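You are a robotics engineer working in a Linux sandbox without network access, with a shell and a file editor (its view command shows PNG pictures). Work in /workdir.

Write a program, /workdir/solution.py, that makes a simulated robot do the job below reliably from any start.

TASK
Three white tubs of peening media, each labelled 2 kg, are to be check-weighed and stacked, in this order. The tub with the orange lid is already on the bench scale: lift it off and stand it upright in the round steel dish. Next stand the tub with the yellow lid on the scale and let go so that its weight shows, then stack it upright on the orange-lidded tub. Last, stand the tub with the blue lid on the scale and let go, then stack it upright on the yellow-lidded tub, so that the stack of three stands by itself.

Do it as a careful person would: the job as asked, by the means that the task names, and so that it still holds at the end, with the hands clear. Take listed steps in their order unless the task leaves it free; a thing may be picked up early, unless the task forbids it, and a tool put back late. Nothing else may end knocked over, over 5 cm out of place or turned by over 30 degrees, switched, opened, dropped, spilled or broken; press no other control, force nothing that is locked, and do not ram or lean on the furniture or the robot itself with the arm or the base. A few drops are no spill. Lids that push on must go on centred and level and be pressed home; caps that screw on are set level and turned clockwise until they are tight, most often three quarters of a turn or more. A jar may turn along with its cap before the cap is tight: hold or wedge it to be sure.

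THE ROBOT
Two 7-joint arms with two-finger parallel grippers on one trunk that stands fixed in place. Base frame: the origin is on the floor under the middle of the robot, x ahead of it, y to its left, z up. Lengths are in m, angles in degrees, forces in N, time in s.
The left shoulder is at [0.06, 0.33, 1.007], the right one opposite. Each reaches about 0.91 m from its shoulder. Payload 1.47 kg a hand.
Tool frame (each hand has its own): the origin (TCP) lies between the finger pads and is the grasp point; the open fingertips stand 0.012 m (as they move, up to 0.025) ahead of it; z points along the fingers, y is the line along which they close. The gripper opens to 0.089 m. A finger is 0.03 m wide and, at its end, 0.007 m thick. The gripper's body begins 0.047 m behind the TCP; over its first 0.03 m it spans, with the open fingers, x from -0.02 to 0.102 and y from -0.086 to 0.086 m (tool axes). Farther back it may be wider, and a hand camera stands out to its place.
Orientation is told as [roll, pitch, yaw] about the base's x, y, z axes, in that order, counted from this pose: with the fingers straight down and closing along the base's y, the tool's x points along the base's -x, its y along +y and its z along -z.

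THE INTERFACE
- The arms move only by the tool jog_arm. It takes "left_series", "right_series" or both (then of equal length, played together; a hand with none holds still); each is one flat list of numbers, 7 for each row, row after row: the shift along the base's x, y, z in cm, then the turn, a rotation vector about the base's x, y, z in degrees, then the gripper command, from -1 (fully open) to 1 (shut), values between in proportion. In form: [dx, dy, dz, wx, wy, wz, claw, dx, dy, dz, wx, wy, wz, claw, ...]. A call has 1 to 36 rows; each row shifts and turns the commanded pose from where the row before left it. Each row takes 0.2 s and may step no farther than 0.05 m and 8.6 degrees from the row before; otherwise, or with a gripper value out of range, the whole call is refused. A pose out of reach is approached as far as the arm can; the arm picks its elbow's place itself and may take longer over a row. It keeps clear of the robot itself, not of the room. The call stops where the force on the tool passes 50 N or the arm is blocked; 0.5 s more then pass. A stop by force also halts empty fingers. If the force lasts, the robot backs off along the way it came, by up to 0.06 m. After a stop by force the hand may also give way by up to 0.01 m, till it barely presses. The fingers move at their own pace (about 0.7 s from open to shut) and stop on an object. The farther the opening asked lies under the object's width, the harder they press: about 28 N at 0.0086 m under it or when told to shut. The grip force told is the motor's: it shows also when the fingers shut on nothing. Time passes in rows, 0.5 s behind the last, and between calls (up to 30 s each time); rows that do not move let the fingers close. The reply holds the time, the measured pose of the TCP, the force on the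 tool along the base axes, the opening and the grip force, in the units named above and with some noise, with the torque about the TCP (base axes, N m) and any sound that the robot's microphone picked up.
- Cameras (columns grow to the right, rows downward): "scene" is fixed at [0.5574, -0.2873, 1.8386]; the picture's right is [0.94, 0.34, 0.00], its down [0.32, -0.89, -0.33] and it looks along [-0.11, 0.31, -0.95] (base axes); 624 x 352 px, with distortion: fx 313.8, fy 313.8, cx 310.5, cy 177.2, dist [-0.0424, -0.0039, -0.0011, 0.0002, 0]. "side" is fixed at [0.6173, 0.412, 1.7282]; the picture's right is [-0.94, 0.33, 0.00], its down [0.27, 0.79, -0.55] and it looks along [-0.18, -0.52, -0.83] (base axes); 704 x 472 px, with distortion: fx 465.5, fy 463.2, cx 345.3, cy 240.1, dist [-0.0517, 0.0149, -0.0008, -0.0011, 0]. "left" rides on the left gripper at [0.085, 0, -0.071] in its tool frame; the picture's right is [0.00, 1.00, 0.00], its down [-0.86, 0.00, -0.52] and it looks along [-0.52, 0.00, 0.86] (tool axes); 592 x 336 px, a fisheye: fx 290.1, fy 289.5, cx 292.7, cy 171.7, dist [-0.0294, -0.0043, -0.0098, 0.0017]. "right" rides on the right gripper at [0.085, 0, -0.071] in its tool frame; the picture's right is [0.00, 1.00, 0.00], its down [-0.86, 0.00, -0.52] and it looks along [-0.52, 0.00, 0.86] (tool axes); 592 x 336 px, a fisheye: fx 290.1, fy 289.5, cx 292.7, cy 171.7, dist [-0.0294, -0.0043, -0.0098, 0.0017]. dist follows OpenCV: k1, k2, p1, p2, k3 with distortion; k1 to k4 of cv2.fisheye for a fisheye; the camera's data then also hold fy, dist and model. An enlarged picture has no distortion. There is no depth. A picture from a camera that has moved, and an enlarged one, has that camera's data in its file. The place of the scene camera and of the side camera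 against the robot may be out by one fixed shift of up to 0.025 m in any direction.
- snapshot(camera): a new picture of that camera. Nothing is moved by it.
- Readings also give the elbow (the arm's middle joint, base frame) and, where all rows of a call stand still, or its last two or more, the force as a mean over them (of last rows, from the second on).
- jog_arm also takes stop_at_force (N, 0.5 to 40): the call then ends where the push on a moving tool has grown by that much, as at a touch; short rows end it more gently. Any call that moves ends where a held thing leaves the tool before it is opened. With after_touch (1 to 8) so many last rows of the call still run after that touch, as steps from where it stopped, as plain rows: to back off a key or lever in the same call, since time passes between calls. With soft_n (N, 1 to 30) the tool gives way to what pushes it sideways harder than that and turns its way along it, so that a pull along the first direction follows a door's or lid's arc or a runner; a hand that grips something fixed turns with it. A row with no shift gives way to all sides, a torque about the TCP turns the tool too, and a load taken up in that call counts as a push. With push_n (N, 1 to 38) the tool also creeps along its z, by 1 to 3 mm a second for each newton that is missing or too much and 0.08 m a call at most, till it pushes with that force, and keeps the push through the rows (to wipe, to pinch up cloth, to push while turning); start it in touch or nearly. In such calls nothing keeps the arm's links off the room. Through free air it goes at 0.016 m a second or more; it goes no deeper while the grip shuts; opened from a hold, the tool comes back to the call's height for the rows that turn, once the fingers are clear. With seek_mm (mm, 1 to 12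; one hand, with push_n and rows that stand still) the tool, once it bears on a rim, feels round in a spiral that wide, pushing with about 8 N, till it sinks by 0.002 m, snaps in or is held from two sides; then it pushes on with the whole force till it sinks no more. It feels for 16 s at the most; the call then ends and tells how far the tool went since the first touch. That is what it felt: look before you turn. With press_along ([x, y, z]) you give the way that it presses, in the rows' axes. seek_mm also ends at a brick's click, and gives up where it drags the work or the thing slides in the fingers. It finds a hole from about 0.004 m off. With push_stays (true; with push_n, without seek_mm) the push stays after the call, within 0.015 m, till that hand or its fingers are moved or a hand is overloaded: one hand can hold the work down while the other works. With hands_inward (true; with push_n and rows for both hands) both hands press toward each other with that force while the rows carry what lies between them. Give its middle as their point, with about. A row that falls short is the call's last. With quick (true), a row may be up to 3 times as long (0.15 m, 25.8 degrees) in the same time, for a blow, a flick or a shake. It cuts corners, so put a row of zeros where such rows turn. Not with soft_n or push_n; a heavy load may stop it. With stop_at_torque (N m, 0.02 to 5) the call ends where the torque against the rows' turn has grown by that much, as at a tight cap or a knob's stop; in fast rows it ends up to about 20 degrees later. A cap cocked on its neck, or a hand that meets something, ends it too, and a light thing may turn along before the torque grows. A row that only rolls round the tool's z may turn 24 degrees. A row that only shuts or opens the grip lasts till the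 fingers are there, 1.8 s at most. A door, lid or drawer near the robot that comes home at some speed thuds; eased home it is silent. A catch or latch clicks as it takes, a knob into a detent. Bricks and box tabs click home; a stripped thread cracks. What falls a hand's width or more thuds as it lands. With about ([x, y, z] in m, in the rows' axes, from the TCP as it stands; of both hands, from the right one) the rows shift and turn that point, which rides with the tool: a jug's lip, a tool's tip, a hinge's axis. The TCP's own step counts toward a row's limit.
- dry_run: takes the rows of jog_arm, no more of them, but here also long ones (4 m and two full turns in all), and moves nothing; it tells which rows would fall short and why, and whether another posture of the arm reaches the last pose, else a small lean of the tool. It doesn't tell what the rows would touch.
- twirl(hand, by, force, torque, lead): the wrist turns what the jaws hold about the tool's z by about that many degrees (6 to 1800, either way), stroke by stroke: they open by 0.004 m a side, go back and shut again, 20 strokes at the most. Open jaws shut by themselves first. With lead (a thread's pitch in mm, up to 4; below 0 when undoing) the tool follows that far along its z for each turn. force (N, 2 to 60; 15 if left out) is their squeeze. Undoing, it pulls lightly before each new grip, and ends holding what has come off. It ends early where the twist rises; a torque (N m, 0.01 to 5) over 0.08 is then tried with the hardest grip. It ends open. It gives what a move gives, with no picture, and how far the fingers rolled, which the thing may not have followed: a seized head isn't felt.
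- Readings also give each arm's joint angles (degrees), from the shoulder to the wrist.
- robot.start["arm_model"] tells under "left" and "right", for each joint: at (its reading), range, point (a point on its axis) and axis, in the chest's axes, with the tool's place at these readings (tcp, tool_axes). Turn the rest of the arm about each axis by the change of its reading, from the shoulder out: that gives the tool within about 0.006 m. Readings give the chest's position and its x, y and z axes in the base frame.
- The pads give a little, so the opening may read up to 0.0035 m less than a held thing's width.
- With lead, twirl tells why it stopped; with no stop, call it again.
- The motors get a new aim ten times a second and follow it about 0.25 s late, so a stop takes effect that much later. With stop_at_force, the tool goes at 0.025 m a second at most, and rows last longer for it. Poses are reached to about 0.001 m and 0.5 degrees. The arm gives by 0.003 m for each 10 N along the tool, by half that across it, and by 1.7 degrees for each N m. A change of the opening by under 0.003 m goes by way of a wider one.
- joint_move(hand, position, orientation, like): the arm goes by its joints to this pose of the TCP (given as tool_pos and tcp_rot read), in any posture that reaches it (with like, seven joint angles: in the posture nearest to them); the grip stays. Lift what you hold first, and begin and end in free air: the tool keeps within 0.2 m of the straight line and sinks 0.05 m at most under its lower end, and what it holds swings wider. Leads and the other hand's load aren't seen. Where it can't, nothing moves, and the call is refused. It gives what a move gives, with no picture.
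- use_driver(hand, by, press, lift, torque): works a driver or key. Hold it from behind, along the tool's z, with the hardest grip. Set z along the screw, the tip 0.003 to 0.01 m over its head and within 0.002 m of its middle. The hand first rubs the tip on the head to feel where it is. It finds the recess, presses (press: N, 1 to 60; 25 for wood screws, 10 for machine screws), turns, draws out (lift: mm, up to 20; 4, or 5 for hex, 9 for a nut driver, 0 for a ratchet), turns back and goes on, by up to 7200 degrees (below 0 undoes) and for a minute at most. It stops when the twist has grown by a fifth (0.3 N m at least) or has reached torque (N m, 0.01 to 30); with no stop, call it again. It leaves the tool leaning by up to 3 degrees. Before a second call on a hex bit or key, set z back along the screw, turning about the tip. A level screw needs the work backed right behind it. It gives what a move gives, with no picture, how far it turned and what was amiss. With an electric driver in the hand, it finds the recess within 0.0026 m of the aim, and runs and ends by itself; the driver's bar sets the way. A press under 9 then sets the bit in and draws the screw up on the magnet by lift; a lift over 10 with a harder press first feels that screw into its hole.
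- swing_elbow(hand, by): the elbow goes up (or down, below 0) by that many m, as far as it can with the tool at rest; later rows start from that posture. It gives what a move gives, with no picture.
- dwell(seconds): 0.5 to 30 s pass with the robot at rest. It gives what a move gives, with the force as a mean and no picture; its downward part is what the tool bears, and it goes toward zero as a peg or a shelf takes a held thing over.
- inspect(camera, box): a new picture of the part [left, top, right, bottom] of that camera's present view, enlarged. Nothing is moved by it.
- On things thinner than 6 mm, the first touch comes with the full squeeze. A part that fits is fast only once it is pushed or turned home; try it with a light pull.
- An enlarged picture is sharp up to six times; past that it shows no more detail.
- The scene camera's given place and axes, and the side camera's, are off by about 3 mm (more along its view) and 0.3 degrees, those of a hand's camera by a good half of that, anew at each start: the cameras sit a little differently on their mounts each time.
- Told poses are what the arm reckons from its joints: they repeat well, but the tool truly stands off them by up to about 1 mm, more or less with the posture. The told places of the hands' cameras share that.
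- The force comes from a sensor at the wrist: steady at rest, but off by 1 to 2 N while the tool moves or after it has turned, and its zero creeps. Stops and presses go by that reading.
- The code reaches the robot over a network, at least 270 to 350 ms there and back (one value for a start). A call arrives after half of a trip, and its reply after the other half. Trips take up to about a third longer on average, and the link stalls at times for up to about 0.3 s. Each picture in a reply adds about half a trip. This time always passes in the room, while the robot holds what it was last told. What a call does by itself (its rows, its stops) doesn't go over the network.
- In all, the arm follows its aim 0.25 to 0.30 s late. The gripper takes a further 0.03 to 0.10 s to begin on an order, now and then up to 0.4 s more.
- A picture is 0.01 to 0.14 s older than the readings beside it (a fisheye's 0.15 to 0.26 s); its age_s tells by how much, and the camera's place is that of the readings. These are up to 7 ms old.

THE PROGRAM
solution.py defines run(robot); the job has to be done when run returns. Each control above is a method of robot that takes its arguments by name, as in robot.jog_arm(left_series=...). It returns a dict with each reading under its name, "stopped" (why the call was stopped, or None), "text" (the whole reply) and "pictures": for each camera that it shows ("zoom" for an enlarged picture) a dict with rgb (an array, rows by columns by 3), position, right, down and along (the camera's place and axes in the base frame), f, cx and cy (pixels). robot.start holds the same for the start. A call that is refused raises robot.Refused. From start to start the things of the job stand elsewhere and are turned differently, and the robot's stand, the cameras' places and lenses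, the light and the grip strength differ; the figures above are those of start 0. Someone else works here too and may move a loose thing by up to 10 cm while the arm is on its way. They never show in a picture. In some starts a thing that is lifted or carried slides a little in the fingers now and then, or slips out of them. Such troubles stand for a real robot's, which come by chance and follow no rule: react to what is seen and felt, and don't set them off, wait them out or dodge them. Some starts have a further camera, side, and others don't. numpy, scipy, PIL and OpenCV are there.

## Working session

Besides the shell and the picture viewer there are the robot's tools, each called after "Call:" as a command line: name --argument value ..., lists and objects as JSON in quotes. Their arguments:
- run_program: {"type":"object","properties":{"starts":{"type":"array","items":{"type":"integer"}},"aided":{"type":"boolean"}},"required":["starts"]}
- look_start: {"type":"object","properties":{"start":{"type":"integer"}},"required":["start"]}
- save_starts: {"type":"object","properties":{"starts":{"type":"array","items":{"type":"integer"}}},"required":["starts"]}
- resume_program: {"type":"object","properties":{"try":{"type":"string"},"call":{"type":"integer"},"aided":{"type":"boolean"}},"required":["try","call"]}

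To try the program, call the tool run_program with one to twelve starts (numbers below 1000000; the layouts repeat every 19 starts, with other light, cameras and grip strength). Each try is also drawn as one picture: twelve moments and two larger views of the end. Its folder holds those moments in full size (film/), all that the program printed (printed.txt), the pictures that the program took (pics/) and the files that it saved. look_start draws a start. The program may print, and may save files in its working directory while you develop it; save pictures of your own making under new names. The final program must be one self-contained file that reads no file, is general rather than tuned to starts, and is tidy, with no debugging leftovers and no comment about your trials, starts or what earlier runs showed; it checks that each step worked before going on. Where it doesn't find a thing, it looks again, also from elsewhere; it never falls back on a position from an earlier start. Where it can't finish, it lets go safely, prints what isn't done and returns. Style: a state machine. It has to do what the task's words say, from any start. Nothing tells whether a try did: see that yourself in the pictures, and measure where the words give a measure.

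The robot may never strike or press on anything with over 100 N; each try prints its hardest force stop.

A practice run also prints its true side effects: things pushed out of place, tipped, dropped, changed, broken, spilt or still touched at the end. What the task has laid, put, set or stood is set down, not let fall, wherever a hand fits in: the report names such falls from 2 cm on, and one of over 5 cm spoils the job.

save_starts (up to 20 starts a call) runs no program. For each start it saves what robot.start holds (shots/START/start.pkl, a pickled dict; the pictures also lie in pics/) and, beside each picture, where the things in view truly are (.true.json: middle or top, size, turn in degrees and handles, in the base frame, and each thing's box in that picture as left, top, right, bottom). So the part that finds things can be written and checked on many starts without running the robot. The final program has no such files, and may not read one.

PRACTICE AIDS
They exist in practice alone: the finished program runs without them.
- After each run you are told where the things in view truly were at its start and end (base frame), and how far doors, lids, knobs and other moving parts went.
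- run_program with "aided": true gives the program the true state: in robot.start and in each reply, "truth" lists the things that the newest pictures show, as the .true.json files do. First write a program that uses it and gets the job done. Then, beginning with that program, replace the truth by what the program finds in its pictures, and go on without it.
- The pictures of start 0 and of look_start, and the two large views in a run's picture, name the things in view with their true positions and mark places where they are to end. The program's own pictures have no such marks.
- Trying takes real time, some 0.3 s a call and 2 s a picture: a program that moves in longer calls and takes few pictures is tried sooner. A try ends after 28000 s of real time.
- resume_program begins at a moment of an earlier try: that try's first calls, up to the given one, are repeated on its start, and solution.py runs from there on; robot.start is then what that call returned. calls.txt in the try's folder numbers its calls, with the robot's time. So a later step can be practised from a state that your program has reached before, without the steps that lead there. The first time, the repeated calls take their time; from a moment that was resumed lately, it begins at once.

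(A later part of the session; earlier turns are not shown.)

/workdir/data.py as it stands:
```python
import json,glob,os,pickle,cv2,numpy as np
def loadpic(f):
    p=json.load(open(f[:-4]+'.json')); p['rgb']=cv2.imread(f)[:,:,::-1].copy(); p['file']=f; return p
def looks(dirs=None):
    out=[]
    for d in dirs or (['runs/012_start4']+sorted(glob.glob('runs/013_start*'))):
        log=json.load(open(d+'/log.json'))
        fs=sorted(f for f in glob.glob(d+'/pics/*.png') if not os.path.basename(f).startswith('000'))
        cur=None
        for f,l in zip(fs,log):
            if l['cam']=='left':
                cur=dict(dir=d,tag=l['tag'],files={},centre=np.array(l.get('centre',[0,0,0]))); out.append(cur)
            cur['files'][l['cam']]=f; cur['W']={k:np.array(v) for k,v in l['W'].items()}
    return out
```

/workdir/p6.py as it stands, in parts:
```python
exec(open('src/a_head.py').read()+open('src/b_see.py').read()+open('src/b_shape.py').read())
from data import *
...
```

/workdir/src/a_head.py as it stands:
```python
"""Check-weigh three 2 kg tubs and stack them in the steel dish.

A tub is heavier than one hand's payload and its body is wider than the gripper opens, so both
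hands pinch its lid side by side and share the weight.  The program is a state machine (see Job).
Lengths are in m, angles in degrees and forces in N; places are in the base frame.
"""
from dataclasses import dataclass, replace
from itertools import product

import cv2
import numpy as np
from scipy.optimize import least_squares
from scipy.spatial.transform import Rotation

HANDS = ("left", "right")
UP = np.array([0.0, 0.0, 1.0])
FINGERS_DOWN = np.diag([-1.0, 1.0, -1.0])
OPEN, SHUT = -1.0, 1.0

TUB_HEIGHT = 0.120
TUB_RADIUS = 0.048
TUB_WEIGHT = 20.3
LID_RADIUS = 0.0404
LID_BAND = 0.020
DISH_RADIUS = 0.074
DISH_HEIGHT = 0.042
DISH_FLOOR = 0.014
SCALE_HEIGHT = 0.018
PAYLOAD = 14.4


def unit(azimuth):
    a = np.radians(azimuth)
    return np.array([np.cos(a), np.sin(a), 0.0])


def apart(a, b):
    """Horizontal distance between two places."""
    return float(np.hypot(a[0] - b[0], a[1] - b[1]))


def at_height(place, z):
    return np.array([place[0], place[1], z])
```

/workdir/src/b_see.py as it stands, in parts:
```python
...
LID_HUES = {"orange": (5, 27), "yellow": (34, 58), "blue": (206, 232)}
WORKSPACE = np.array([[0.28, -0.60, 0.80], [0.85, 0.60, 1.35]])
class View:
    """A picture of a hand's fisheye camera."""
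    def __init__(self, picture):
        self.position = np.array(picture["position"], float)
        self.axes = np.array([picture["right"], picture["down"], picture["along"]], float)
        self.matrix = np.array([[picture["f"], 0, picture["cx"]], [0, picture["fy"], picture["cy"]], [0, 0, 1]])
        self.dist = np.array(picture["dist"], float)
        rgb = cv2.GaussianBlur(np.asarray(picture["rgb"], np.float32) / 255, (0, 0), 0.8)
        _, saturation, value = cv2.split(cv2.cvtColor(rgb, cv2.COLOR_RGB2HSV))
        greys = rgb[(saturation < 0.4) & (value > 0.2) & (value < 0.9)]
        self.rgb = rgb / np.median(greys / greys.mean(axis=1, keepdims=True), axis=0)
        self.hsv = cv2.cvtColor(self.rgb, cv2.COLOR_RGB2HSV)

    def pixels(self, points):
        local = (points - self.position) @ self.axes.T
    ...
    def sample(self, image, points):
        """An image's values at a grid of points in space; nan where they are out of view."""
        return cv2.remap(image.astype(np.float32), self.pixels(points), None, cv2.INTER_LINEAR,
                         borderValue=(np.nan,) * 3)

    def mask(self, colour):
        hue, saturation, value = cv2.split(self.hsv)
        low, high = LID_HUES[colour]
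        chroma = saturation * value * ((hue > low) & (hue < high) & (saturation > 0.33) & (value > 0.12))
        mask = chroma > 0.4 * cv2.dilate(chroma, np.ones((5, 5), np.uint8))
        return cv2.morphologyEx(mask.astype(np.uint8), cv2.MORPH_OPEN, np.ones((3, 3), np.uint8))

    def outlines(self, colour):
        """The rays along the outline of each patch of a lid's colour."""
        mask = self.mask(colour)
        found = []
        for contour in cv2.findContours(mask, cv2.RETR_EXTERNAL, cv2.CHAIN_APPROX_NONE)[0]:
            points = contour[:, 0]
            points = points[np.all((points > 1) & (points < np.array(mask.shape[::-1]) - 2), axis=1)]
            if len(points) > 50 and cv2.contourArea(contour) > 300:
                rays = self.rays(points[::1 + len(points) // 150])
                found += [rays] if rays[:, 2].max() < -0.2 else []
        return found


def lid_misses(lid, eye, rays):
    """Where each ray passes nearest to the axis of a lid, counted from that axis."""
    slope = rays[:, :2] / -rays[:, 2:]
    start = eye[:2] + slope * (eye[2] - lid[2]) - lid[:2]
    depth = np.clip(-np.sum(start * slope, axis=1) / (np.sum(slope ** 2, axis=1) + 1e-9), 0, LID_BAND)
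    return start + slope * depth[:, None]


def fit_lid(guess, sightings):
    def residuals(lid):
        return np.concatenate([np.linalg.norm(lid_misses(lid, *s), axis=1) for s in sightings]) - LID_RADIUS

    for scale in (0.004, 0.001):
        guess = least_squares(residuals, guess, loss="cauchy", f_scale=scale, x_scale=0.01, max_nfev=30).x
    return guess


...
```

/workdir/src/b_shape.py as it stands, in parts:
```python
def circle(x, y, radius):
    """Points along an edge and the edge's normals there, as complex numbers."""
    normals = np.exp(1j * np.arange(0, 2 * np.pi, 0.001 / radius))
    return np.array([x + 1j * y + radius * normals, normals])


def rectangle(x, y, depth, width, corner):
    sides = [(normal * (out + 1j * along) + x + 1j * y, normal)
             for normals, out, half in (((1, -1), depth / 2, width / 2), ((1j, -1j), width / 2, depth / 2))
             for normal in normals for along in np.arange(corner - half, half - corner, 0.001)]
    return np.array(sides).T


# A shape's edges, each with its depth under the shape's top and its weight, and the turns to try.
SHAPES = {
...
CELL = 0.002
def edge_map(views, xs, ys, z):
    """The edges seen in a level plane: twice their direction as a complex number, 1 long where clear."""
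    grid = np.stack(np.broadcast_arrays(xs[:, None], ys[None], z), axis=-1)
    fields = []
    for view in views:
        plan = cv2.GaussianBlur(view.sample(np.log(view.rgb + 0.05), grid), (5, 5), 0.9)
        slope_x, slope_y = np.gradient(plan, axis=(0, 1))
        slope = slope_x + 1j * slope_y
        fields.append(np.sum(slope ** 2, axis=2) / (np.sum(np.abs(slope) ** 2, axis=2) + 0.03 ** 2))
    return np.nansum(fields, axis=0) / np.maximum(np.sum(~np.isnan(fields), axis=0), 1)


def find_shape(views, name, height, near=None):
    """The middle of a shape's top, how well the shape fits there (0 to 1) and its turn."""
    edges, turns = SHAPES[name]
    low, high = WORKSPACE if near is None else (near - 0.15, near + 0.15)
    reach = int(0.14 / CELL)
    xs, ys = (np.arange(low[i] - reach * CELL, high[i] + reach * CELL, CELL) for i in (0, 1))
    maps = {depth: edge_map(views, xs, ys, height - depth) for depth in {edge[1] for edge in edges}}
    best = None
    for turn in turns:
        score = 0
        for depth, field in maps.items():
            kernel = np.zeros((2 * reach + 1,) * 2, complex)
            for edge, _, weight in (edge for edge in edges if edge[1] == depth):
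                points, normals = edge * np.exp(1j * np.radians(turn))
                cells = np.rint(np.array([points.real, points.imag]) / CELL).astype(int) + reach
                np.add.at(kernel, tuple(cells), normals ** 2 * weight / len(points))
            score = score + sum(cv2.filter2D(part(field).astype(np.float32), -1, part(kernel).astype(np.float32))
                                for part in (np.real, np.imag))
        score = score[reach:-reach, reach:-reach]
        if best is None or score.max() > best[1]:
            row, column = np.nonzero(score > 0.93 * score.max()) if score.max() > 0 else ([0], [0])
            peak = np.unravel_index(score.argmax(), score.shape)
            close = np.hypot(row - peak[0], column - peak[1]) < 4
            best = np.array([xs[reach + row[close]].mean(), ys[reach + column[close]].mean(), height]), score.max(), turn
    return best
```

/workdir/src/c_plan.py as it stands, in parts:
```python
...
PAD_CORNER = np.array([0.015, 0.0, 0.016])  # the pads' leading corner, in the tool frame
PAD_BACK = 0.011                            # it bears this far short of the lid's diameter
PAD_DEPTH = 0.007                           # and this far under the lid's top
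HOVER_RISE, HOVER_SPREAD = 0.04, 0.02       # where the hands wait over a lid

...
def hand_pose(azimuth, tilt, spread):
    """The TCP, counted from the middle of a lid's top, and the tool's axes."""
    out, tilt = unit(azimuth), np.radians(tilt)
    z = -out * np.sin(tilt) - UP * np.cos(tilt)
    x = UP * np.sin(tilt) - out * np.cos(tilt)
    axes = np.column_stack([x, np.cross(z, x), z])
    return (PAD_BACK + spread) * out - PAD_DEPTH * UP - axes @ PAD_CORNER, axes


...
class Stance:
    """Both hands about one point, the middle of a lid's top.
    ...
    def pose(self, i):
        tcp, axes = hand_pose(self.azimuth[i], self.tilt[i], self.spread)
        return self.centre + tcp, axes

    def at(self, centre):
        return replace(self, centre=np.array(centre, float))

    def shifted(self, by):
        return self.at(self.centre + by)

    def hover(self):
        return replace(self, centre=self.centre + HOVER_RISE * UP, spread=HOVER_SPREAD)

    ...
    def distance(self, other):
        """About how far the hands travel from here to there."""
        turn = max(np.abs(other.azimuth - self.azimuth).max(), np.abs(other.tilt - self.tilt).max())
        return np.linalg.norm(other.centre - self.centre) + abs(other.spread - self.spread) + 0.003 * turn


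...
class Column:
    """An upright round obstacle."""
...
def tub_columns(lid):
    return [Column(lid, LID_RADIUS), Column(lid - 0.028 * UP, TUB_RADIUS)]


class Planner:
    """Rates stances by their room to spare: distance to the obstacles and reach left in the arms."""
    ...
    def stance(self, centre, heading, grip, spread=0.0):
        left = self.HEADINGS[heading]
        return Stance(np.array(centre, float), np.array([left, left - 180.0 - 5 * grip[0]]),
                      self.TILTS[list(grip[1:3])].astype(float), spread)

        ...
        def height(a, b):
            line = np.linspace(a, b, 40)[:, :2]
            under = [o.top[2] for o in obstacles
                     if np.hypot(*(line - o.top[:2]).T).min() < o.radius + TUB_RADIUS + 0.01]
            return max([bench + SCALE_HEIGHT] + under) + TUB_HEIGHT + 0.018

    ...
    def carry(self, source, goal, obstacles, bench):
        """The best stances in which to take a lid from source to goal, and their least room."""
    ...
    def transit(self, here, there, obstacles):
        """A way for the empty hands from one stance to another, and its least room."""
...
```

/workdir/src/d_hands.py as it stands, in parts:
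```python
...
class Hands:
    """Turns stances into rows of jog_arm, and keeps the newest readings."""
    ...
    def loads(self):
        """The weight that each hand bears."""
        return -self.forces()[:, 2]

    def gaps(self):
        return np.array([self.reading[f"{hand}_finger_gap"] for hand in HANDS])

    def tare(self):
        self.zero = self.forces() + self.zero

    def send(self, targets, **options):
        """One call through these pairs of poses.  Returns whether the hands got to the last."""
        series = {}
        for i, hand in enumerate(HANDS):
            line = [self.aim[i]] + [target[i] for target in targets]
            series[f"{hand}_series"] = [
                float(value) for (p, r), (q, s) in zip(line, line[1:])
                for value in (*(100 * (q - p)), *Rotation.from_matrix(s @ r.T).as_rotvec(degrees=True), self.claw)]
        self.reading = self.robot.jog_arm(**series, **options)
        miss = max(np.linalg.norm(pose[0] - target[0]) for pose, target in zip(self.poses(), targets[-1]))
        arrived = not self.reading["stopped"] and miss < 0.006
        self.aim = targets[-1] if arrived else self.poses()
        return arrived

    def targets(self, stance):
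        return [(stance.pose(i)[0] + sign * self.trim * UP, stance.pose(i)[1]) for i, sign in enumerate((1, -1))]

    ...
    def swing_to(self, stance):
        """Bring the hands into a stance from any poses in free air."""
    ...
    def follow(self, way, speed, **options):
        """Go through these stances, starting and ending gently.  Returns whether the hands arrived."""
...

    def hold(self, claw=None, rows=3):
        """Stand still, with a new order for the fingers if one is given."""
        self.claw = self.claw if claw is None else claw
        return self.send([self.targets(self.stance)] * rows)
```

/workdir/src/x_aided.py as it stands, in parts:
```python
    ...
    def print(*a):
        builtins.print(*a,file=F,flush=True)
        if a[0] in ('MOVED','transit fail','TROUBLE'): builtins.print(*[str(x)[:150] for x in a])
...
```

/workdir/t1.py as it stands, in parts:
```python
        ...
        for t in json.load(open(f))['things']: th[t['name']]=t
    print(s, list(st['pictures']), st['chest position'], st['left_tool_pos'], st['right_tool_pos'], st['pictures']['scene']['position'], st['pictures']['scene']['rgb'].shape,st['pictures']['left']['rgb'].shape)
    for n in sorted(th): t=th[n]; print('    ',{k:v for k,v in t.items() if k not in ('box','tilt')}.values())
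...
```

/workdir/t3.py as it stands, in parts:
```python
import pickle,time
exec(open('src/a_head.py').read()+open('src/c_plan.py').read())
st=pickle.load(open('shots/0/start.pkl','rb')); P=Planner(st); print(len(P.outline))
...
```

```bash
cd /workdir && grep -rhoE "commanded pose[^\\\"']*" runs/*/printed.txt runs/*/calls.txt runs/*/log.txt 2>/dev/null | cut -c1-260 | sed -E 's/ err .*//' | sort | uniq -c | sort -rn | head; head -c 900 runs/013_start3/calls.txt; echo; grep -E "down|clear" runs/013_start{3,5}/log.txt | sed -E 's/.*(down|clear) .*err/\1/' | cut -c1-50 | paste - - - -; tail -8 runs/013_start2/log.txt | cut -c1-250
```

```text
      5 commanded pose now lies on the row
      2 commanded pose is now the measured one [-0.006  0.011 -0.041]
      1 commanded pose is now the measured one
1 4.5 s jog_arm
2 4.8 s snapshot
3 5.3 s snapshot
4 5.9 s snapshot
5 11.7 s jog_arm
6 12.1 s snapshot
7 12.6 s snapshot
8 17.5 s jog_arm
9 17.9 s snapshot
10 18.4 s snapshot
11 22.7 s jog_arm
12 23.1 s snapshot
13 23.7 s snapshot
14 26.1 s jog_arm
15 28.9 s jog_arm
16 31.3 s jog_arm
17 33.0 s jog_arm
18 34.7 s jog_arm
19 36.4 s jog_arm
20 36.8 s snapshot
21 37.3 s snapshot
22 37.9 s snapshot
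23 42.3 s jog_arm
24 42.6 s snapshot
25 43.2 s snapshot
26 47.3 s jog_arm
27 49.5 s jog_arm
28 52.5 s jog_arm
29 55.8 s jog_arm
30 56.2 s snapshot
31 56.8 s snapshot
32 63.3 s jog_arm
33 63.6 s snapshot
34 64.2 s snapshot
35 71.8 s jog_arm
36 72.3 s snapshot
37 72.8 s snapshot
38 77.9 s jog_arm
39 78.3 s snapshot
40 78.8 s snapshot
41 81.2 s jog_arm
42 84.0 s jog_arm
43 85.7 s jog_arm
44 87.4 s jog_arm
45 89.1 s jog_arm
46 90.9 s jog_arm
47 96.5 s jog_arm
48 98.2 s jog_arm
49 100.0 s jog_arm
50 101.7
down [ 0.  -0.6 -0.7] trim 0.0 []	clear [-0.7  1.   0. ] trim 0 []	down [-0.4  0.7  0.6] trim 0 []	clear [-0.3 -0.5  0.6] trim 0 []
down [-0.1 -0.9  0.8] trim 0 []	clear [-0.8 -0.4  0.1] trim 0 []	down [-0.6  0.3 -0.2] trim 0 []	clear [ 0.  -0.5  1.2] trim 0 []
down [-0.3 -0.1  0.7] trim 0 []	clear [-1.6  0.7 -0.4] trim 0 []	down [ 0.7  0.2 -0.4] trim 0.0 []	clear [-0.1  0.3 -0.3] trim 0 []
down [ 0.5  0.2 -0.4] trim 0 []	clear [-0.3 -0.1  0.5] trim 0 []	down [-0.2 -0.2  0.3] trim 0 []	clear [-0.4 -0.   0.4] trim 0 []
down [-0.7 -0.2  0.3] trim 0 []	clear [-0.4 -0.7 -0. ] trim 0 []	down [0.2 0.  0.2] trim 0 []	clear [-0.4 -0.7  0.5] trim 0 []
  down t=74.6 [[-0.0, 0.0, -0.0], [0.0, 0.0, 0.0]] [0.0889 0.0889] off [0. 0. 0.] 0  err [ 0.2  0.5 -0.7] trim 0 []
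  shut t=78.1 [[-0.2, 0.1, 0.2], [-2.5, -2.6, 1.3]] [0.0768 0.0775] off [0. 0. 0.] 0  err [ 0.   0.4 -0.3] trim 0 []
  lift t=80.9 [[2.6, 1.4, -15.1], [-2.9, -1.5, -4.9]] [0.0768 0.0775] off [-1.  3. -2.] 2  err [-0.5  1.4 -4. ] trim 0 []
    bal t=82.6 [[2.3, 1.2, -14.5], [-2.4, -1.3, -5.6]] [0.0768 0.0775] off [-1.  2. -2.] 2  err [-0.3  1.  -4.4] trim -0.82 []
    bal t=84.2 [[2.1, 1.2, -13.1], [-2.4, -1.2, -7.2]] [0.0768 0.0775] off [ 0.  2. -1.] 2  err [ 0.7  0.6 -2.5] trim -1.53 []
    bal t=86.0 [[1.6, 1.4, -11.0], [-1.9, -1.2, -9.1]] [0.0768 0.0775] off [0. 2. 0.] 2  err [ 0.7  0.9 -1.8] trim -2.01 []
  mid t=88.7 [[0.4, -0.1, 0.6], [0.3, 1.1, 1.5]] [0.027  0.0236] off [ -6.  11. -41.] 0 stopped in row 10 (left hand): the held thing left the tool; the comma err [0. 0. 0.] trim -2.01 []
TROUBLE yellow mid 88.7 stopped in row 10 (left hand): the held thing left the tool; the commanded pose is now the measured one [-0.006  0.011 -0.041]
```

```bash
cd /workdir && rm src/b_cam.py && python3 - <<'E'
s=open('src/b_see.py').read()
i=s.index('def fit_lid(')
s=s[:i]+'''def fit_lid(guess, sightings, free):
    """The lid that these outlines, each an eye and its rays, follow best.  Only a free one may change its height."""
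    def lid(values):
        return np.array([*values, guess[2]][:3])

    def residuals(values):
        return np.concatenate([np.linalg.norm(lid_misses(lid(values), *s), axis=1) for s in sightings]) - LID_RADIUS

    values = guess[:3 if free else 2]
    for scale in (0.004, 0.001):
        values = least_squares(residuals, values, loss="cauchy", f_scale=scale, x_scale=0.01, max_nfev=30).x
    return lid(values)


def lid_support(lid, view, rays, colour):
    """The share of a lid's rim that an outline follows; 0 if the patch is not such a lid."""
    misses = lid_misses(lid, view.position, rays)
    off = np.linalg.norm(misses, axis=1) - LID_RADIUS
    slack = 0.001 + 0.004 * np.linalg.norm(lid - view.position)
    on_rim = misses[np.abs(off) < slack]
    share = len(np.unique(np.degrees(np.arctan2(on_rim[:, 1], on_rim[:, 0])) // 15)) / 24
    top = lid + np.array([[r * LID_RADIUS * unit(a) for a in range(0, 360, 15)] for r in (0.2, 0.45, 0.65, 0.85)])
    coloured = view.sample(view.mask(colour), top) > 0.5
    foreign = ~coloured & (view.sample(view.hsv[..., 2], top) > 0.4)
    return share if coloured.mean() > 0.4 and foreign.mean() < 0.05 and np.mean(off > 3 * slack) < 0.2 else 0.0


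def find_lid(views, colour, height=None):
    """The middle of the top of an upright tub's lid, or None.  With its height given, half its rim will do."""
    free = height is None
    patches = [(view, rays) for view in views for rays in view.outlines(colour)]
    best, most = None, 0.78 if free else 0.45
    for view, rays in patches:
        aim = rays.mean(axis=0) / np.linalg.norm(rays.mean(axis=0))
        size = np.percentile(np.arccos(np.clip(rays @ aim, -1, 1)), 75)
        distance = LID_RADIUS / np.tan(size) if free else (height - view.position[2]) / aim[2]
        lid = fit_lid(view.position + distance * aim, [(view.position, rays)], free)
        if np.all((lid > WORKSPACE[0]) & (lid < WORKSPACE[1])):
            support = lid_support(lid, view, rays, colour)
            best, most = (lid, support) if support > most else (best, most)
    if best is None:
        return None
    near = [(view.position, rays[np.linalg.norm(lid_misses(best, view.position, rays), axis=1) < 1.3 * LID_RADIUS])
            for view, rays in patches]
    return fit_lid(best, near, free)
'''
open('src/b_see.py','w').write(s)
E
cat > p2.py <<'E'
exec(open('src/a_head.py').read()+open('src/b_see.py').read())
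from data import *
import time,sys
L=looks()
np.set_printoptions(precision=1,suppress=True,linewidth=150)
res={}; t0=time.time(); fixed=sys.argv[1]=='f'
for l in L:
    V=[View(loadpic(l['files'][c])) for c in ('left','right')]
    t=l['tag'].split()
    for k in LID_HUES:
        p=find_lid(V,k,l['W'][k][2]+0.002 if fixed else None)
        main = t[-1]==k
        key=(t[0],k if main or t[0]=='survey' else 'other')
        e=(p-l['W'][k])*1000 if p is not None else np.full(3,np.nan)
        res.setdefault(key,[]).append(e)
        if np.abs(e).max()>12 or (main and p is None and t[0] in ('src','grip','after','dest')): print(l['files']['left'],l['tag'],k,e)
print(time.time()-t0)
for k,e in sorted(res.items()):
    e=np.array(e); ok=~np.isnan(e[:,0])
    if ok.any(): print(k,ok.sum(),len(e),'mean',e[ok].mean(0),'max',np.abs(e[ok]).max(0))
    else: print(k,0,len(e))
E
(python3 p2.py f > /tmp/d.txt &  python3 p2.py x > /tmp/s.txt; wait); cat /tmp/s.txt /tmp/d.txt
```

```text
runs/012_start4/pics/002_left.png survey blue [  8.5 -13.3 -14.2]
runs/012_start4/pics/129_left.png dest yellow blue [  0.9 -11.5 -16.4]
runs/013_start0/pics/144_left.png dest yellow blue [  2.8 -12.9 -15.3]
runs/013_start3/pics/159_left.png dest yellow blue [  0.3 -12.5 -13.9]
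runs/013_start5/pics/149_left.png dest yellow blue [  1.9 -15.2 -16.1]
runs/013_start6/pics/167_left.png dest yellow blue [  2.6 -13.8 -18. ]
35.42605686187744
('after', 'blue') 12 12 mean [ 0.9  0.  -0.6] max [2.6 2.1 2.1]
('after', 'orange') 9 9 mean [ 0.4  0.1 -0. ] max [2.  2.  2.3]
('after', 'other') 6 74 mean [ 1.4 -2.3 -1.8] max [4.  9.1 6.8]
('after', 'yellow') 16 16 mean [ 0.4 -0.  -0. ] max [2.4 2.2 1.8]
('dest', 'orange') 8 8 mean [0.1 0.  3.4] max [2.6 1.9 4.8]
('dest', 'other') 19 100 mean [ 1.7 -6.5 -6.4] max [ 3.8 15.2 18. ]
('dest', 'yellow') 6 6 mean [ 1.1 -0.1  1.2] max [2.7 2.1 2. ]
('end', 'other') 5 18 mean [1.8 0.  1.1] max [4.6 2.2 2.3]
('grip', 'blue') 12 12 mean [ 0.4 -0.  -1. ] max [2.4 1.8 3.9]
('grip', 'orange') 9 9 mean [ 0.5 -0.1 -0.2] max [1.7 2.  1.3]
('grip', 'other') 0 76
('grip', 'yellow') 17 17 mean [ 0.6  0.1 -0.3] max [2.  2.1 1.5]
('mid', 'orange') 7 8 mean [-0.9  4.9 -5.3] max [4.1 6.1 9.2]
('mid', 'other') 45 97 mean [ 0.7  0.1 -1.2] max [3.3 3.3 4.1]
('mid', 'yellow') 0 6
('over', 'orange') 0 8
('over', 'other') 34 97 mean [ 0.5  0.2 -1.2] max [3.2 3.9 3.9]
('over', 'yellow') 0 6
('src', 'blue') 12 12 mean [ 0.7  0.1 -0.1] max [2.5 1.5 2. ]
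('src', 'orange') 9 9 mean [ 0.5 -0.1 -0.1] max [1.9 2.2 1.8]
('src', 'other') 0 76
('src', 'yellow') 17 17 mean [ 0.5 -0.2  0. ] max [2.2 2.6 1.8]
('survey', 'blue') 4 9 mean [ 3.5 -5.1 -3. ] max [ 8.5 13.3 14.2]
('survey', 'orange') 9 9 mean [-0.1  0.   1.8] max [1.9 2.1 3.9]
('survey', 'yellow') 6 9 mean [ 1.2  3.2 -2.3] max [5.5 7.7 6.7]
39.23091959953308
('after', 'blue') 12 12 mean [0.9 0.5 2. ] max [2.6 2.6 2. ]
('after', 'orange') 9 9 mean [ 0.1 -0.   2. ] max [1.8 1.9 2. ]
('after', 'other') 8 74 mean [1.2 0.1 2. ] max [2.5 2.3 2. ]
('after', 'yellow') 16 16 mean [0.3 0.2 2. ] max [1.9 1.6 2. ]
('dest', 'orange') 8 8 mean [0.  0.1 2. ] max [2.6 1.9 2. ]
('dest', 'other') 26 100 mean [ 1.6 -1.1  2. ] max [3.4 5.9 2. ]
('dest', 'yellow') 6 6 mean [ 1.1 -0.1  2. ] max [2.7 2.  2. ]
('end', 'other') 5 18 mean [ 0.7 -0.1  2. ] max [2.4 2.3 2. ]
('grip', 'blue') 12 12 mean [0.4 0.3 2. ] max [1.9 2.6 2. ]
('grip', 'orange') 9 9 mean [ 0.1 -0.1  2. ] max [1.5 1.9 2. ]
('grip', 'other') 0 76
('grip', 'yellow') 17 17 mean [0.5 0.4 2. ] max [1.8 1.5 2. ]
('mid', 'orange') 8 8 mean [-0.9 -0.2  2. ] max [3.6 2.7 2. ]
('mid', 'other') 53 97 mean [0.3 0.5 2. ] max [4.9 4.5 2. ]
('mid', 'yellow') 0 6
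('over', 'orange') 0 8
('over', 'other') 36 97 mean [0.3 0.6 2. ] max [2.6 5.1 2. ]
('over', 'yellow') 0 6
('src', 'blue') 12 12 mean [0.5 0.3 2. ] max [1.9 2.3 2. ]
('src', 'orange') 9 9 mean [ 0.3 -0.2  2. ] max [1.8 1.9 2. ]
('src', 'other') 5 76 mean [0.5 0.7 2. ] max [1.8 3.  2. ]
('src', 'yellow') 17 17 mean [ 0.3 -0.1  2. ] max [1.9 2.1 2. ]
('survey', 'blue') 6 9 mean [ 1.2 -2.1  2. ] max [2.8 4.3 2. ]
('survey', 'orange') 9 9 mean [-0.1  0.   2. ] max [2.4 1.8 2. ]
('survey', 'yellow') 9 9 mean [-0.5  0.8  2. ] max [3.3 3.7 2. ]
```

```bash
cd /workdir && python3 - <<'E'
s=open('src/b_see.py').read()
s=s.replace("""        self.hsv = cv2.cvtColor(self.rgb, cv2.COLOR_RGB2HSV)
""","""        self.hsv = cv2.cvtColor(self.rgb, cv2.COLOR_RGB2HSV)
        self.masks = {colour: self.mask(*hues) for colour, hues in LID_HUES.items()}
""")
s=s.replace("""    def mask(self, colour):
        hue, saturation, value = cv2.split(self.hsv)
        low, high = LID_HUES[colour]
""","""    def mask(self, low, high):
        hue, saturation, value = cv2.split(self.hsv)
""")
s=s.replace("mask = self.mask(colour)","mask = self.masks[colour]").replace("view.mask(colour)","view.masks[colour]")
open('src/b_see.py','w').write(s)

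s=open('src/b_shape.py').read()
s=s.replace("""        plan = cv2.GaussianBlur(view.sample(np.log(view.rgb + 0.05), grid), (5, 5), 0.9)
        slope_x, slope_y = np.gradient(plan, axis=(0, 1))
        slope = slope_x + 1j * slope_y
        fields.append(np.sum(slope ** 2, axis=2) / (np.sum(np.abs(slope) ** 2, axis=2) + 0.03 ** 2))
    return np.nansum(fields, axis=0) / np.maximum(np.sum(~np.isnan(fields), axis=0), 1)
""","""        plan = cv2.GaussianBlur(view.sample(np.log(view.rgb + 0.05), grid), (5, 5), 0.9)
        slope_x, slope_y = np.gradient(plan, axis=(0, 1))
        strength = 1 / (np.sum(slope_x ** 2 + slope_y ** 2, axis=2) + 0.03 ** 2)
        lids = cv2.dilate(view.sample(view.masks["orange"] | view.masks["yellow"], grid), np.ones((5, 5))) > 0
        fields.append(np.where(lids, np.nan, strength) * np.sum((slope_x + 1j * slope_y) ** 2, axis=2))
    return np.nansum(fields, axis=0) / np.maximum(np.sum(~np.isnan(fields), axis=0), 1)
""")
i=s.index('def find_shape')
s=s[:i]+'''def find_shape(views, name, height, near=None):
    """The middle of a shape's top, or None."""
    edges, turns, most = SHAPES[name]
    low, high = WORKSPACE if near is None else (near - 0.15, near + 0.15)
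    reach = int(0.14 / CELL)
    xs, ys = (np.arange(low[i] - reach * CELL, high[i] + reach * CELL, CELL) for i in (0, 1))
    fields = {depth: edge_map(views, xs, ys, height - depth) for depth in {edge[1] for edge in edges}}
    best = None
    for turn in turns:
        kernels = {depth: np.zeros((2 * reach + 1,) * 2, complex) for depth in fields}
        for edge, depth, weight in edges:
            points, normals = edge * np.exp(1j * np.radians(turn))
            cells = np.rint(np.array([points.real, points.imag]) / CELL).astype(int) + reach
            np.add.at(kernels[depth], tuple(cells), normals ** 2 * weight / len(points))
        score = sum(cv2.filter2D(part(fields[depth]).astype(np.float32), -1, part(kernels[depth]).astype(np.float32))
                    for depth in fields for part in (np.real, np.imag))[reach:-reach, reach:-reach]
        if score.max() > most:
            most = score.max()
            cells = np.argwhere(score > 0.93 * most)
            cells = cells[np.linalg.norm(cells - np.unravel_index(score.argmax(), score.shape), axis=1) < 4]
            best = np.array([*(low[:2] + CELL * cells.mean(axis=0)), height])
    return best
'''
i=s.index('# A shape'); j=s.index('CELL =')
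s=s[:i]+'''# Each shape's edges (with their depth under its top and their weight), the turns to try and the least score.
SHAPES = {
    "dish": ([(circle(0, 0, DISH_RADIUS), 0.0, 0.5),
              (circle(0, 0, 0.062), DISH_HEIGHT - DISH_FLOOR, 0.5)], [0], 0.52),
    "scale": ([(rectangle(0, 0, 0.218, 0.168, 0.012), 0.0, 0.5),
               (rectangle(-0.086, 0, 0.025, 0.06, 0.001), 0.0, 0.3),
               (circle(-0.086, -0.056, 0.009), 0.0, 0.2)], range(-39, 40, 3), 0.45),
}
'''+s[j:]
open('src/b_shape.py','w').write(s)

s=open('src/c_plan.py').read()
s=s.replace("""PAD_DEPTH = 0.007                           # and this far under the lid's top
HOVER_RISE, HOVER_SPREAD = 0.04, 0.02       # where the hands wait over a lid""","""PAD_DEPTH = 0.012                           # and at most this far under the lid's top
SHOULDER_DEPTH = 0.032                      # the pads' lower corner stays above the tub's shoulder
HOVER_RISE, HOVER_SPREAD = 0.055, 0.02      # where the hands wait over a lid""")
s=s.replace("""    return (PAD_BACK + spread) * out - PAD_DEPTH * UP - axes @ PAD_CORNER, axes""","""    depth = min(PAD_DEPTH, SHOULDER_DEPTH - 2 * PAD_CORNER[0] * np.sin(tilt))
    return (PAD_BACK + spread) * out - depth * UP - axes @ PAD_CORNER, axes""")
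s=s.replace("""        turn = max(np.abs(other.azimuth - self.azimuth).max(), np.abs(other.tilt - self.tilt).max())
        return np.linalg.norm(other.centre - self.centre) + abs(other.spread - self.spread) + 0.003 * turn""","""        turn = np.hypot(other.azimuth - self.azimuth, other.tilt - self.tilt).max()
        return np.linalg.norm(other.centre - self.centre) + abs(other.spread - self.spread) + 0.004 * turn""")
open('src/c_plan.py','w').write(s)
E
cat > p7.py <<'E'
exec(''.join(open('src/'+f).read() for f in ('a_head.py','c_plan.py')))
import pickle,time
st=pickle.load(open('shots/0/start.pkl','rb')); P=Planner(st)
for sx in (.53,.58,.63):
  for sy in (-.12,-.07):
    sc=np.array([sx,sy,.868]); W=dict(orange=sc+[0,0,.12],blue=sc+[.01,-.16,.102],yellow=sc+[.02,.32,.102]); dish=sc+[.02,.18,.024]
    out=[]
    for tub,dest in (('orange','dish'),('yellow','scale'),('yellow','orange'),('blue','scale'),('blue','yellow')):
        g=dish+[0,0,.092] if dest=='dish' else sc+[-.0017,-.015,.12] if dest=='scale' else W[dest]+[0,0,.12]
        ob=[c for k in W if k!=tub for c in tub_columns(W[k])]+[Column(dish,.075)]
        t=time.time(); way,room=P.carry(W[tub],g,ob,.85); W[tub]=g
        xm=max((s.pose(i)[0]+P.outline@s.pose(i)[1].T)[:,0].max() for s in way for i in (0,1))-sx
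        out.append(f"{room*1000:.0f}mm az{way[0].azimuth[0]:.0f}>{way[-1].azimuth[0]:.0f} t{way[0].tilt[0]:.0f}/{way[0].tilt[1]:.0f} x{xm:.2f}")
    print(sx,sy,' | '.join(out),round(time.time()-t,1))
E
python3 p7.py
```

```text
0.53 -0.12 22mm az60>60 t45/45 x0.18 | 11mm az60>60 t55/35 x0.19 | 27mm az65>65 t45/45 x0.16 | 27mm az135>140 t45/45 x0.20 | 28mm az140>100 t50/50 x0.21 0.8
0.53 -0.07 22mm az60>60 t45/45 x0.18 | 11mm az60>60 t55/35 x0.19 | 27mm az65>65 t45/45 x0.16 | 28mm az135>140 t45/45 x0.20 | 26mm az140>95 t50/50 x0.21 0.7
0.58 -0.12 26mm az70>70 t40/50 x0.13 | 11mm az65>110 t55/35 x0.17 | 26mm az70>75 t45/45 x0.13 | 22mm az130>140 t45/45 x0.17 | 26mm az140>105 t50/50 x0.16 0.6
0.58 -0.07 26mm az65>65 t40/50 x0.15 | 11mm az70>110 t55/35 x0.15 | 27mm az65>75 t45/45 x0.14 | 22mm az130>140 t45/45 x0.17 | 28mm az140>100 t50/50 x0.16 0.8
0.63 -0.12 26mm az80>80 t40/50 x0.12 | 9mm az80>110 t55/35 x0.12 | 23mm az90>90 t45/45 x0.11 | 16mm az120>130 t40/50 x0.12 | 11mm az130>100 t50/55 x0.13 0.7
0.63 -0.07 26mm az75>75 t40/50 x0.13 | 10mm az80>110 t55/35 x0.12 | 23mm az90>90 t45/45 x0.11 | 16mm az125>130 t40/50 x0.12 | 11mm az135>95 t55/55 x0.15 0.8
```

```bash
cd /workdir && cat > src/e_job.py <<'E'


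# ---------------------------------------------------------------------------------------------
# The job
# ---------------------------------------------------------------------------------------------

class Scene:
    """What is known of the bench: its height and the middle of each thing's top."""

    HEIGHTS = {"dish": DISH_HEIGHT, "scale": SCALE_HEIGHT}
    MACHINE_BEHIND_SCALE = 0.26

    def __init__(self):
        self.bench = None
        self.places = {}

    def missing(self):
        return [name for name in (*LID_HUES, *SHAPES) if name not in self.places]

    def obstacles(self, but=None):
        columns = [column for colour in LID_HUES if colour in self.places and colour != but
                   for column in tub_columns(self.places[colour])]
        if "dish" in self.places:
            columns.append(Column(self.places["dish"], DISH_RADIUS))
        if "scale" in self.places:
            columns.append(Column(self.places["scale"] + [self.MACHINE_BEHIND_SCALE + 50, 0, 2], 50))
        return columns

    def seat(self, support):
        """Where a tub's lid is to be when the tub stands on this support."""
        place = self.places[support]
        if support == "dish":
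            return at_height(place, self.bench + DISH_FLOOR + TUB_HEIGHT)
        if support == "scale":
            from_dish = (place - self.places["dish"]) / apart(place, self.places["dish"])
            return at_height(place + 0.015 * from_dish, self.bench + SCALE_HEIGHT + TUB_HEIGHT)
        return place + TUB_HEIGHT * UP

    def stands(self, tub, support, within):
        lid, seat = self.places[tub], self.seat(support)
        return apart(lid, seat) < within and abs(lid[2] - seat[2]) < 0.007

    def covered(self, name):
        place = self.places[name]
        return any(apart(lid, place) < 0.07 and lid[2] > place[2] + 0.06
                   for other, lid in self.places.items() if other in LID_HUES)

    def spot(self, views, name):
        """A thing's place as seen from afar, where the heights at which it can stand are tried in turn."""
        if name in SHAPES:
            return find_shape(views, name, self.bench + self.HEIGHTS[name], self.places.get(name))
        if name in self.places:
            return find_lid(views, name, self.places[name][2])
        lid = find_lid(views, name)
        tiers = [round((lid[2] - self.bench) / TUB_HEIGHT)] if lid is not None else [1]
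        return find_lid(views, name, self.bench + DISH_FLOOR + max(tiers[0], 1) * TUB_HEIGHT)

    def survey(self, views):
        """Add the things that are missing."""
        if self.bench is None:
            lid = find_lid(views, "orange")
            if lid is None:
                return
            self.bench = lid[2] - TUB_HEIGHT - SCALE_HEIGHT
        for name in self.missing():
            place = self.spot(views, name)
            if place is not None:
                self.places[name] = place

    def watch(self, views, but):
        """Take note of the other tubs that have been moved.  Returns whether there are any."""
        moved = False
        for colour in LID_HUES:
            if colour not in but and colour in self.places and not self.covered(colour):
                lid = self.spot(views, colour)
                if lid is not None and 0.015 < apart(lid, self.places[colour]) < 0.2:
                    self.move(colour, lid)
                    moved = True
        return moved

    def move(self, name, place):
        """A tub found elsewhere at its old height has taken along what it stood on."""
        old = self.places[name]
        if name in LID_HUES and abs(place[2] - old[2]) < 0.008:
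            place = at_height(place, old[2])
            for other, under in self.places.items():
                if under[2] < old[2] and apart(under, old) < 0.03:
                    self.places[other] = under + place - old
        self.places[name] = place


class GiveUp(Exception):
    """The job cannot be finished; the text says why."""


class Job:
    """The state machine.  Each state is a method that returns the next state, or None at the end.

    search -> next_step -> check_goal -> approach -> grip -> lift -> carry -> lower -> release -> verify
    A step that fails in any state comes back to next_step and is begun anew from fresh pictures.
    """

    STEPS = (("orange", "dish"), ("yellow", "scale"), ("yellow", "orange"), ("blue", "scale"), ("blue", "yellow"))
    MOST_TRIES = 8
    VIEWPOINTS = ((0.48, 0.0, 1.22), (0.50, -0.16, 1.22), (0.50, 0.16, 1.22), (0.55, -0.08, 1.27), (0.55, 0.08, 1.27),
                  (0.44, -0.28, 1.22), (0.44, 0.28, 1.22))
    REST = Stance(np.array([0.40, 0.0, 1.27]), np.array([100.0, -100.0]), np.array([45.0, 45.0]), 0.08)

    def __init__(self, robot):
        self.robot = robot
        self.hands = Hands(robot)
        self.planner = Planner(robot.start)
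        self.scene = Scene()
        self.done = 0              # how many of the steps are done
        self.tries = [0] * (len(self.STEPS) + 1)
        self.tub = self.support = None
        self.way = []              # the stances in which the tub is carried
        self.reached = 0           # the index of the last of them that it has reached
        self.returning = False     # it is on its way back to where it was picked up
        self.set_down = False      # it was lowered onto its support before it was let go

    def run(self):
        state = self.begin
        try:
            while state:
                state = state()
            print("Done: the tubs are weighed and stand stacked in the dish.")
        except (GiveUp, self.robot.Refused) as reason:
            self.let_go_safely()
            left = [f"stand the {tub}-lidded tub on the {support}{'-lidded tub' * (support in LID_HUES)}"
                    for tub, support in self.STEPS[min(self.done, len(self.STEPS) - 1):]]
            print(f"Stopped: {reason}. Not done: {'; '.join(left)}.")

    # Helpers

    def look(self):
        return [View(self.robot.snapshot(camera=hand)["pictures"][hand]) for hand in HANDS]

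    def go(self, stance):
        """Move the empty hands, keeping clear of all that is known."""
        way, _ = self.planner.transit(self.hands.stance, stance, self.scene.obstacles())
        return self.hands.follow(way[1:], 0.15)

    def plan(self):
        self.way, room = self.planner.carry(self.scene.places[self.tub], self.scene.seat(self.support),
                                            self.scene.obstacles(but=self.tub), self.scene.bench)
        return room > 0

    def lose(self, name):
        """Forget where a thing is and search for it, beginning over its last place."""
        place = self.scene.places.pop(name)
        return lambda: self.search(first=[at_height(place - [0.02, 0, 0], max(place[2], self.scene.bench + 0.2) + 0.1)])

    def let_go_safely(self):
        if self.hands.holding():
            self.feel_down(self.scene.bench + TUB_HEIGHT)
        self.hands.open()
        if self.hands.stance is not None:
            self.hands.follow([self.hands.stance.hover()], 0.06)
            self.go(self.REST)

    def feel_down(self, height):
        """Lower the tub, to a little under this height at most.  Returns whether something took its weight."""
        hands = self.hands
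        for _ in range(60):
            load, above = hands.loads().sum(), hands.stance.centre[2] - height
            if load < 0.22 * TUB_WEIGHT or above < -0.01:
                break
            if load > 0.8 * TUB_WEIGHT and above > 0.005:
                hands.follow([hands.stance.shifted((0.002 - above) * UP)], 0.025, stop_at_force=6)
            else:
                hands.follow([hands.stance.shifted(-0.0017 * UP)], 0.025)
        return hands.holding() and hands.loads().sum() < 0.22 * TUB_WEIGHT

    def goal_moved(self, views):
        place = self.scene.spot(views, self.support)
        limit = 0.03 if self.support == "scale" else 0.008
        return place is not None and apart(place, self.scene.places[self.support]) > limit

    # States

    def begin(self):
        self.hands.swing_to(replace(self.REST, centre=np.array(self.VIEWPOINTS[0])))
        return self.search

    def search(self, first=()):
        for centre in (*first, *self.VIEWPOINTS):
            centre = np.array(centre)
            tops = [top[2] + 0.1 for top in self.scene.places.values() if apart(top, centre) < 0.12]
            self.go(self.planner.view(at_height(centre, max([centre[2]] + tops)), 0.06, self.scene.obstacles()))
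            self.scene.survey(self.look())
            if not self.scene.missing():
                return self.next_step
        names = [f"upright {name}-lidded tub" if name in LID_HUES else name for name in self.scene.missing()]
        raise GiveUp("I see no " + " and no ".join(names))

    def next_step(self):
        for index, (tub, support) in enumerate(self.STEPS[:self.done]):
            if support != "scale" and not self.scene.stands(tub, support, 0.025):
                self.done = index
                break
        self.tries[self.done] += 1
        if self.tries[self.done] > self.MOST_TRIES:
            raise GiveUp("a step has failed too often")
        if self.done == len(self.STEPS):
            return self.finish
        self.tub, self.support = self.STEPS[self.done]
        return self.approach if self.scene.covered(self.support) else self.check_goal

    def check_goal(self):
        """Measure the support from straight above, while the hands are empty."""
        scene, support = self.scene, self.support
        over = scene.seat(support) + HOVER_RISE * UP
        self.go(self.way[-1].hover() if self.plan() else self.planner.view(over, HOVER_SPREAD, scene.obstacles()))
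        views = self.look()
        scene.watch(views, but=[support])
        place = find_lid(views, support) if support in LID_HUES else scene.spot(views, support)
        if place is None:
            return self.lose(support)
        moved = np.linalg.norm(place - scene.places[support]) > 0.015
        scene.move(support, place)
        return self.next_step if moved else self.approach

    def approach(self):
        """Hover over the tub and measure it."""
        scene = self.scene
        over = scene.places[self.tub] + HOVER_RISE * UP
        self.go(self.way[0].hover() if self.plan() else self.planner.view(over, HOVER_SPREAD, scene.obstacles()))
        views = self.look()
        scene.watch(views, but=[self.tub])
        lid = find_lid(views, self.tub)
        if lid is None:
            return self.lose(self.tub)
        moved = apart(lid, scene.places[self.tub]) > 0.025
        scene.places[self.tub] = lid
        if moved:
            return self.next_step
        if apart(lid, scene.places["scale"]) < 0.04:
            scene.bench = lid[2] - TUB_HEIGHT - SCALE_HEIGHT
        if not self.plan():
            raise GiveUp(f"the hands have no room at the {self.tub}-lidded tub")
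        return self.grip

    def grip(self):
        hands = self.hands
        if self.go(self.way[0].hover()) and hands.follow([self.way[0]], 0.025, stop_at_force=6):
            lid = find_lid(self.look(), self.tub, self.way[0].centre[2])
            if lid is not None and apart(lid, hands.stance.centre) < 0.004:
                hands.tare()
                hands.shut()
                if np.all(np.abs(hands.gaps() - 0.0775) < 0.004):
                    return self.lift
        self.set_down = False
        return self.release

    def lift(self):
        self.reached, self.returning, self.set_down = 0, False, False
        self.hands.follow([self.way[0].shifted(0.008 * UP)], 0.015)
        if self.hands.loads().sum() < 0.6 * TUB_WEIGHT:
            return self.release
        for _ in range(3):
            if self.hands.share_load():
                self.hands.hold()
        return self.carry

    def carry(self):
        """Go on by one stretch, then check the hold and, when it comes into view, the support."""
        hands, way, last = self.hands, self.way, len(self.way) - 2
        lookout = max([0] + [k for k in range(last) if apart(way[k].centre, way[-1].centre) > 0.11])
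        end = min(self.reached + 3, lookout if self.reached < lookout else last)
        arrived = hands.follow(way[self.reached + 1:end + 1], 0.08)
        if hands.loads().sum() < 0.5 * TUB_WEIGHT and not hands.holding():
            return self.release
        if not arrived:
            self.reached = min(range(self.reached, end + 1), key=lambda k: hands.stance.distance(way[k]))
            return self.lower if self.returning else self.turn_back
        self.reached = end
        hands.share_load()
        if end in (lookout, last) and not self.returning and self.goal_moved(self.look()):
            return self.turn_back
        return self.lower if end == last else self.carry

    def turn_back(self):
        self.way = [self.hands.stance, *self.way[max(self.reached, 1)::-1]]
        self.reached, self.returning = 0, True
        return self.carry

    def lower(self):
        hands, seat = self.hands, self.way[-1].centre
        lid = find_lid(self.look(), self.tub)
        slid = np.zeros(3) if lid is None else lid - hands.stance.centre
        if self.reached == len(self.way) - 2:
            hands.follow([hands.stance.at(at_height(seat - slid, hands.stance.centre[2]))], 0.025)
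        height = self.scene.bench + TUB_HEIGHT if self.returning else seat[2] - slid[2]
        rests = self.feel_down(height)
        if self.returning or not hands.holding():
            return self.release
        self.set_down = rests and hands.stance.centre[2] - height < 0.01
        return self.release if self.set_down else self.turn_back

    def release(self):
        self.scene.places[self.tub] = self.hands.stance.centre
        self.hands.open()
        self.hands.follow([self.hands.stance.hover()], 0.05)
        return self.verify

    def verify(self):
        """Look where the tub has come to stand."""
        if self.support == "scale":
            self.hands.wait(2.0)
        lid = find_lid(self.look(), self.tub)
        if lid is None:
            return self.lose(self.tub)
        self.scene.places[self.tub] = lid
        within = 0.02 if self.support == "scale" else 0.005 + 0.003 * self.tries[self.done]
        if self.set_down and self.scene.stands(self.tub, self.support, within):
            self.done += 1
        return self.next_step

    def finish(self):
        """Draw the hands back and see that the stack stands by itself."""
        self.go(self.REST)
        lid = self.scene.spot(self.look(), "blue")
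        if lid is None or apart(lid, self.scene.places["blue"]) > 0.015:
            return self.lose("blue")
        return None


def run(robot):
    Job(robot).run()
E
python3 - <<'E'
s=open('/workdir/src/d_hands.py').read()
i=s.index('    def hold(')
s=s[:i]+'''    def hold(self, rows=4):
        self.send([self.targets(self.stance)] * rows)

    def wait(self, seconds):
        self.reading = self.robot.dwell(seconds=seconds)

    def shut(self):
        self.claw = SHUT
        self.hold(6)

    def open(self):
        self.claw = OPEN
        for _ in range(3):
            if self.gaps().min() < 0.087:
                self.hold(5)
        self.trim = 0.0

    def share_load(self):
        """Have the hand that bears too much held a little lower from now on.  Returns whether one does."""
        left, right = self.loads()
        uneven = max(left, right) > 0.88 * PAYLOAD
        if uneven:
            self.trim = np.clip(self.trim - 0.0001 * (left - right), -0.003, 0.003)
        return uneven
'''
s=s.replace('''    def tare(self):''','''    def holding(self):
        return self.claw == SHUT and self.gaps().max() > 0.06

    def tare(self):''')
s=s.replace("miss < 0.006","miss < 0.008")
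open('/workdir/src/d_hands.py','w').write(s)
E
cat > src/z_dev.py <<'E'


# ---- development logging ----
def _dev():
    import json, builtins, traceback
    NAMES={'coarse steel shot tub':'orange','fine steel shot tub':'yellow','ceramic bead tub':'blue','steel parts dish':'dish','bench scale':'scale'}
    G={}
    def log(*a):
        builtins.print(*a,file=G['f'],flush=True)
    def mm(v): return None if v is None else [int(round(x*1000)) for x in v]
    class Proxy:
        def __init__(s,r): s._r=r; s.start=r.start; s.Refused=r.Refused; s.n=0; s.truth(r.start)
        def truth(s,r):
            for t in r.get('truth',[]):
                k=NAMES.get(t['name'])
                if k:
                    p=np.array([*t['centre'][:2],t['foot_top_z'][1]]); old=G['W'].get(k); G['W'][k]=p; G['tilt'][k]=t.get('tilt')
                    j=G.get('job')
                    if old is not None and j and np.linalg.norm(old-p)>0.004 and not (k==j.tub and j.hands.claw==SHUT): log('   !! MOVED',k,mm(old),mm(p),'tilt',t.get('tilt'))
        def __getattr__(s,name):
            f=getattr(s._r,name)
            def g(**kw):
                r=f(**kw); s.n+=1; j=G.get('job'); s.truth(r)
                if name=='snapshot':
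                    G['looks'].append(dict(tag=G['state']+' '+str(j.tub if G['state'] not in('check_goal',) else j.support),cam=kw['camera'],W={k:list(v) for k,v in G['W'].items()},centre=list(j.hands.stance.centre),n=s.n))
                else:
                    h=j.hands; fo=(np.array([r.get(f"{x}_mean force", r[f"{x}_contact_force"]) for x in HANDS])-h.zero).round(1).tolist()
                    tcp=np.mean([r[f'{x}_tool_pos'] for x in HANDS],axis=0)
                    extra=[l for l in r['text'].split('\n') if l and not l.startswith(('left','right','clock','chest','stopped','truth'))]
                    held=f"true {mm(G['W'][j.tub])} tilt {G['tilt'][j.tub]}" if h.claw==SHUT and 'truth' in r else ''
                    log(f"    #{s.n} t={r['clock']} tcp{mm(tcp)} F{fo} gap {r['left_finger_gap']} {r['right_finger_gap']} trim {h.trim*1000:.1f} {held} {(r['stopped'] or '')[:75]} {str(extra)[:150] if extra else ''}")
                return r
            return g
    def wrap(name):
        f=getattr(Job,name)
        def g(s,*a,**k):
            G['state']=name; G['seq'].append(name)
            log(name,s.tub,s.support,'done',s.done,*((s.way[0].azimuth,s.way[0].tilt,len(s.way)) if name=='grip' else ()))
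            before=dict(s.scene.places); r=f(s,*a,**k)
            for key,p in s.scene.places.items():
                if key not in before or np.abs(before[key]-p).max()>1e-6: log('   sees',key,mm(p),'err',mm(p-G['W'][key]) if key in G['W'] else '')
            return r
        setattr(Job,name,g)
    for n in 'begin search next_step check_goal approach grip lift carry turn_back lower release verify finish let_go_safely make_room'.split():
        if hasattr(Job,n): wrap(n)
    def run(robot):
        G.update(f=open('log.txt','w'),W={},tilt={},looks=[],state='',seq=[])
        p=Proxy(robot); G['job']=j=Job(p)
        try: j.run()
        except Exception: log(traceback.format_exc()); builtins.print(traceback.format_exc()[-600:])
        json.dump(G['looks'],open('log.json','w'))
        builtins.print('tries',j.tries,{k:G['seq'].count(k) for k in('search','turn_back')},'t',j.hands.reading['clock'])
    return run
run=_dev()
E
cat > mk.sh <<'E'
#!/bin/bash
cd /workdir
cat src/a_head.py src/b_see.py src/b_shape.py src/c_plan.py src/d_hands.py src/e_job.py > final.py
if [ "$1" = dev ]; then cat final.py src/z_dev.py > solution.py; else cp final.py solution.py; fi
python3 -c "import ast;ast.parse(open('solution.py').read())" && wc -l solution.py
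E
chmod +x mk.sh; ./mk.sh dev
```

```text
963 solution.py
```

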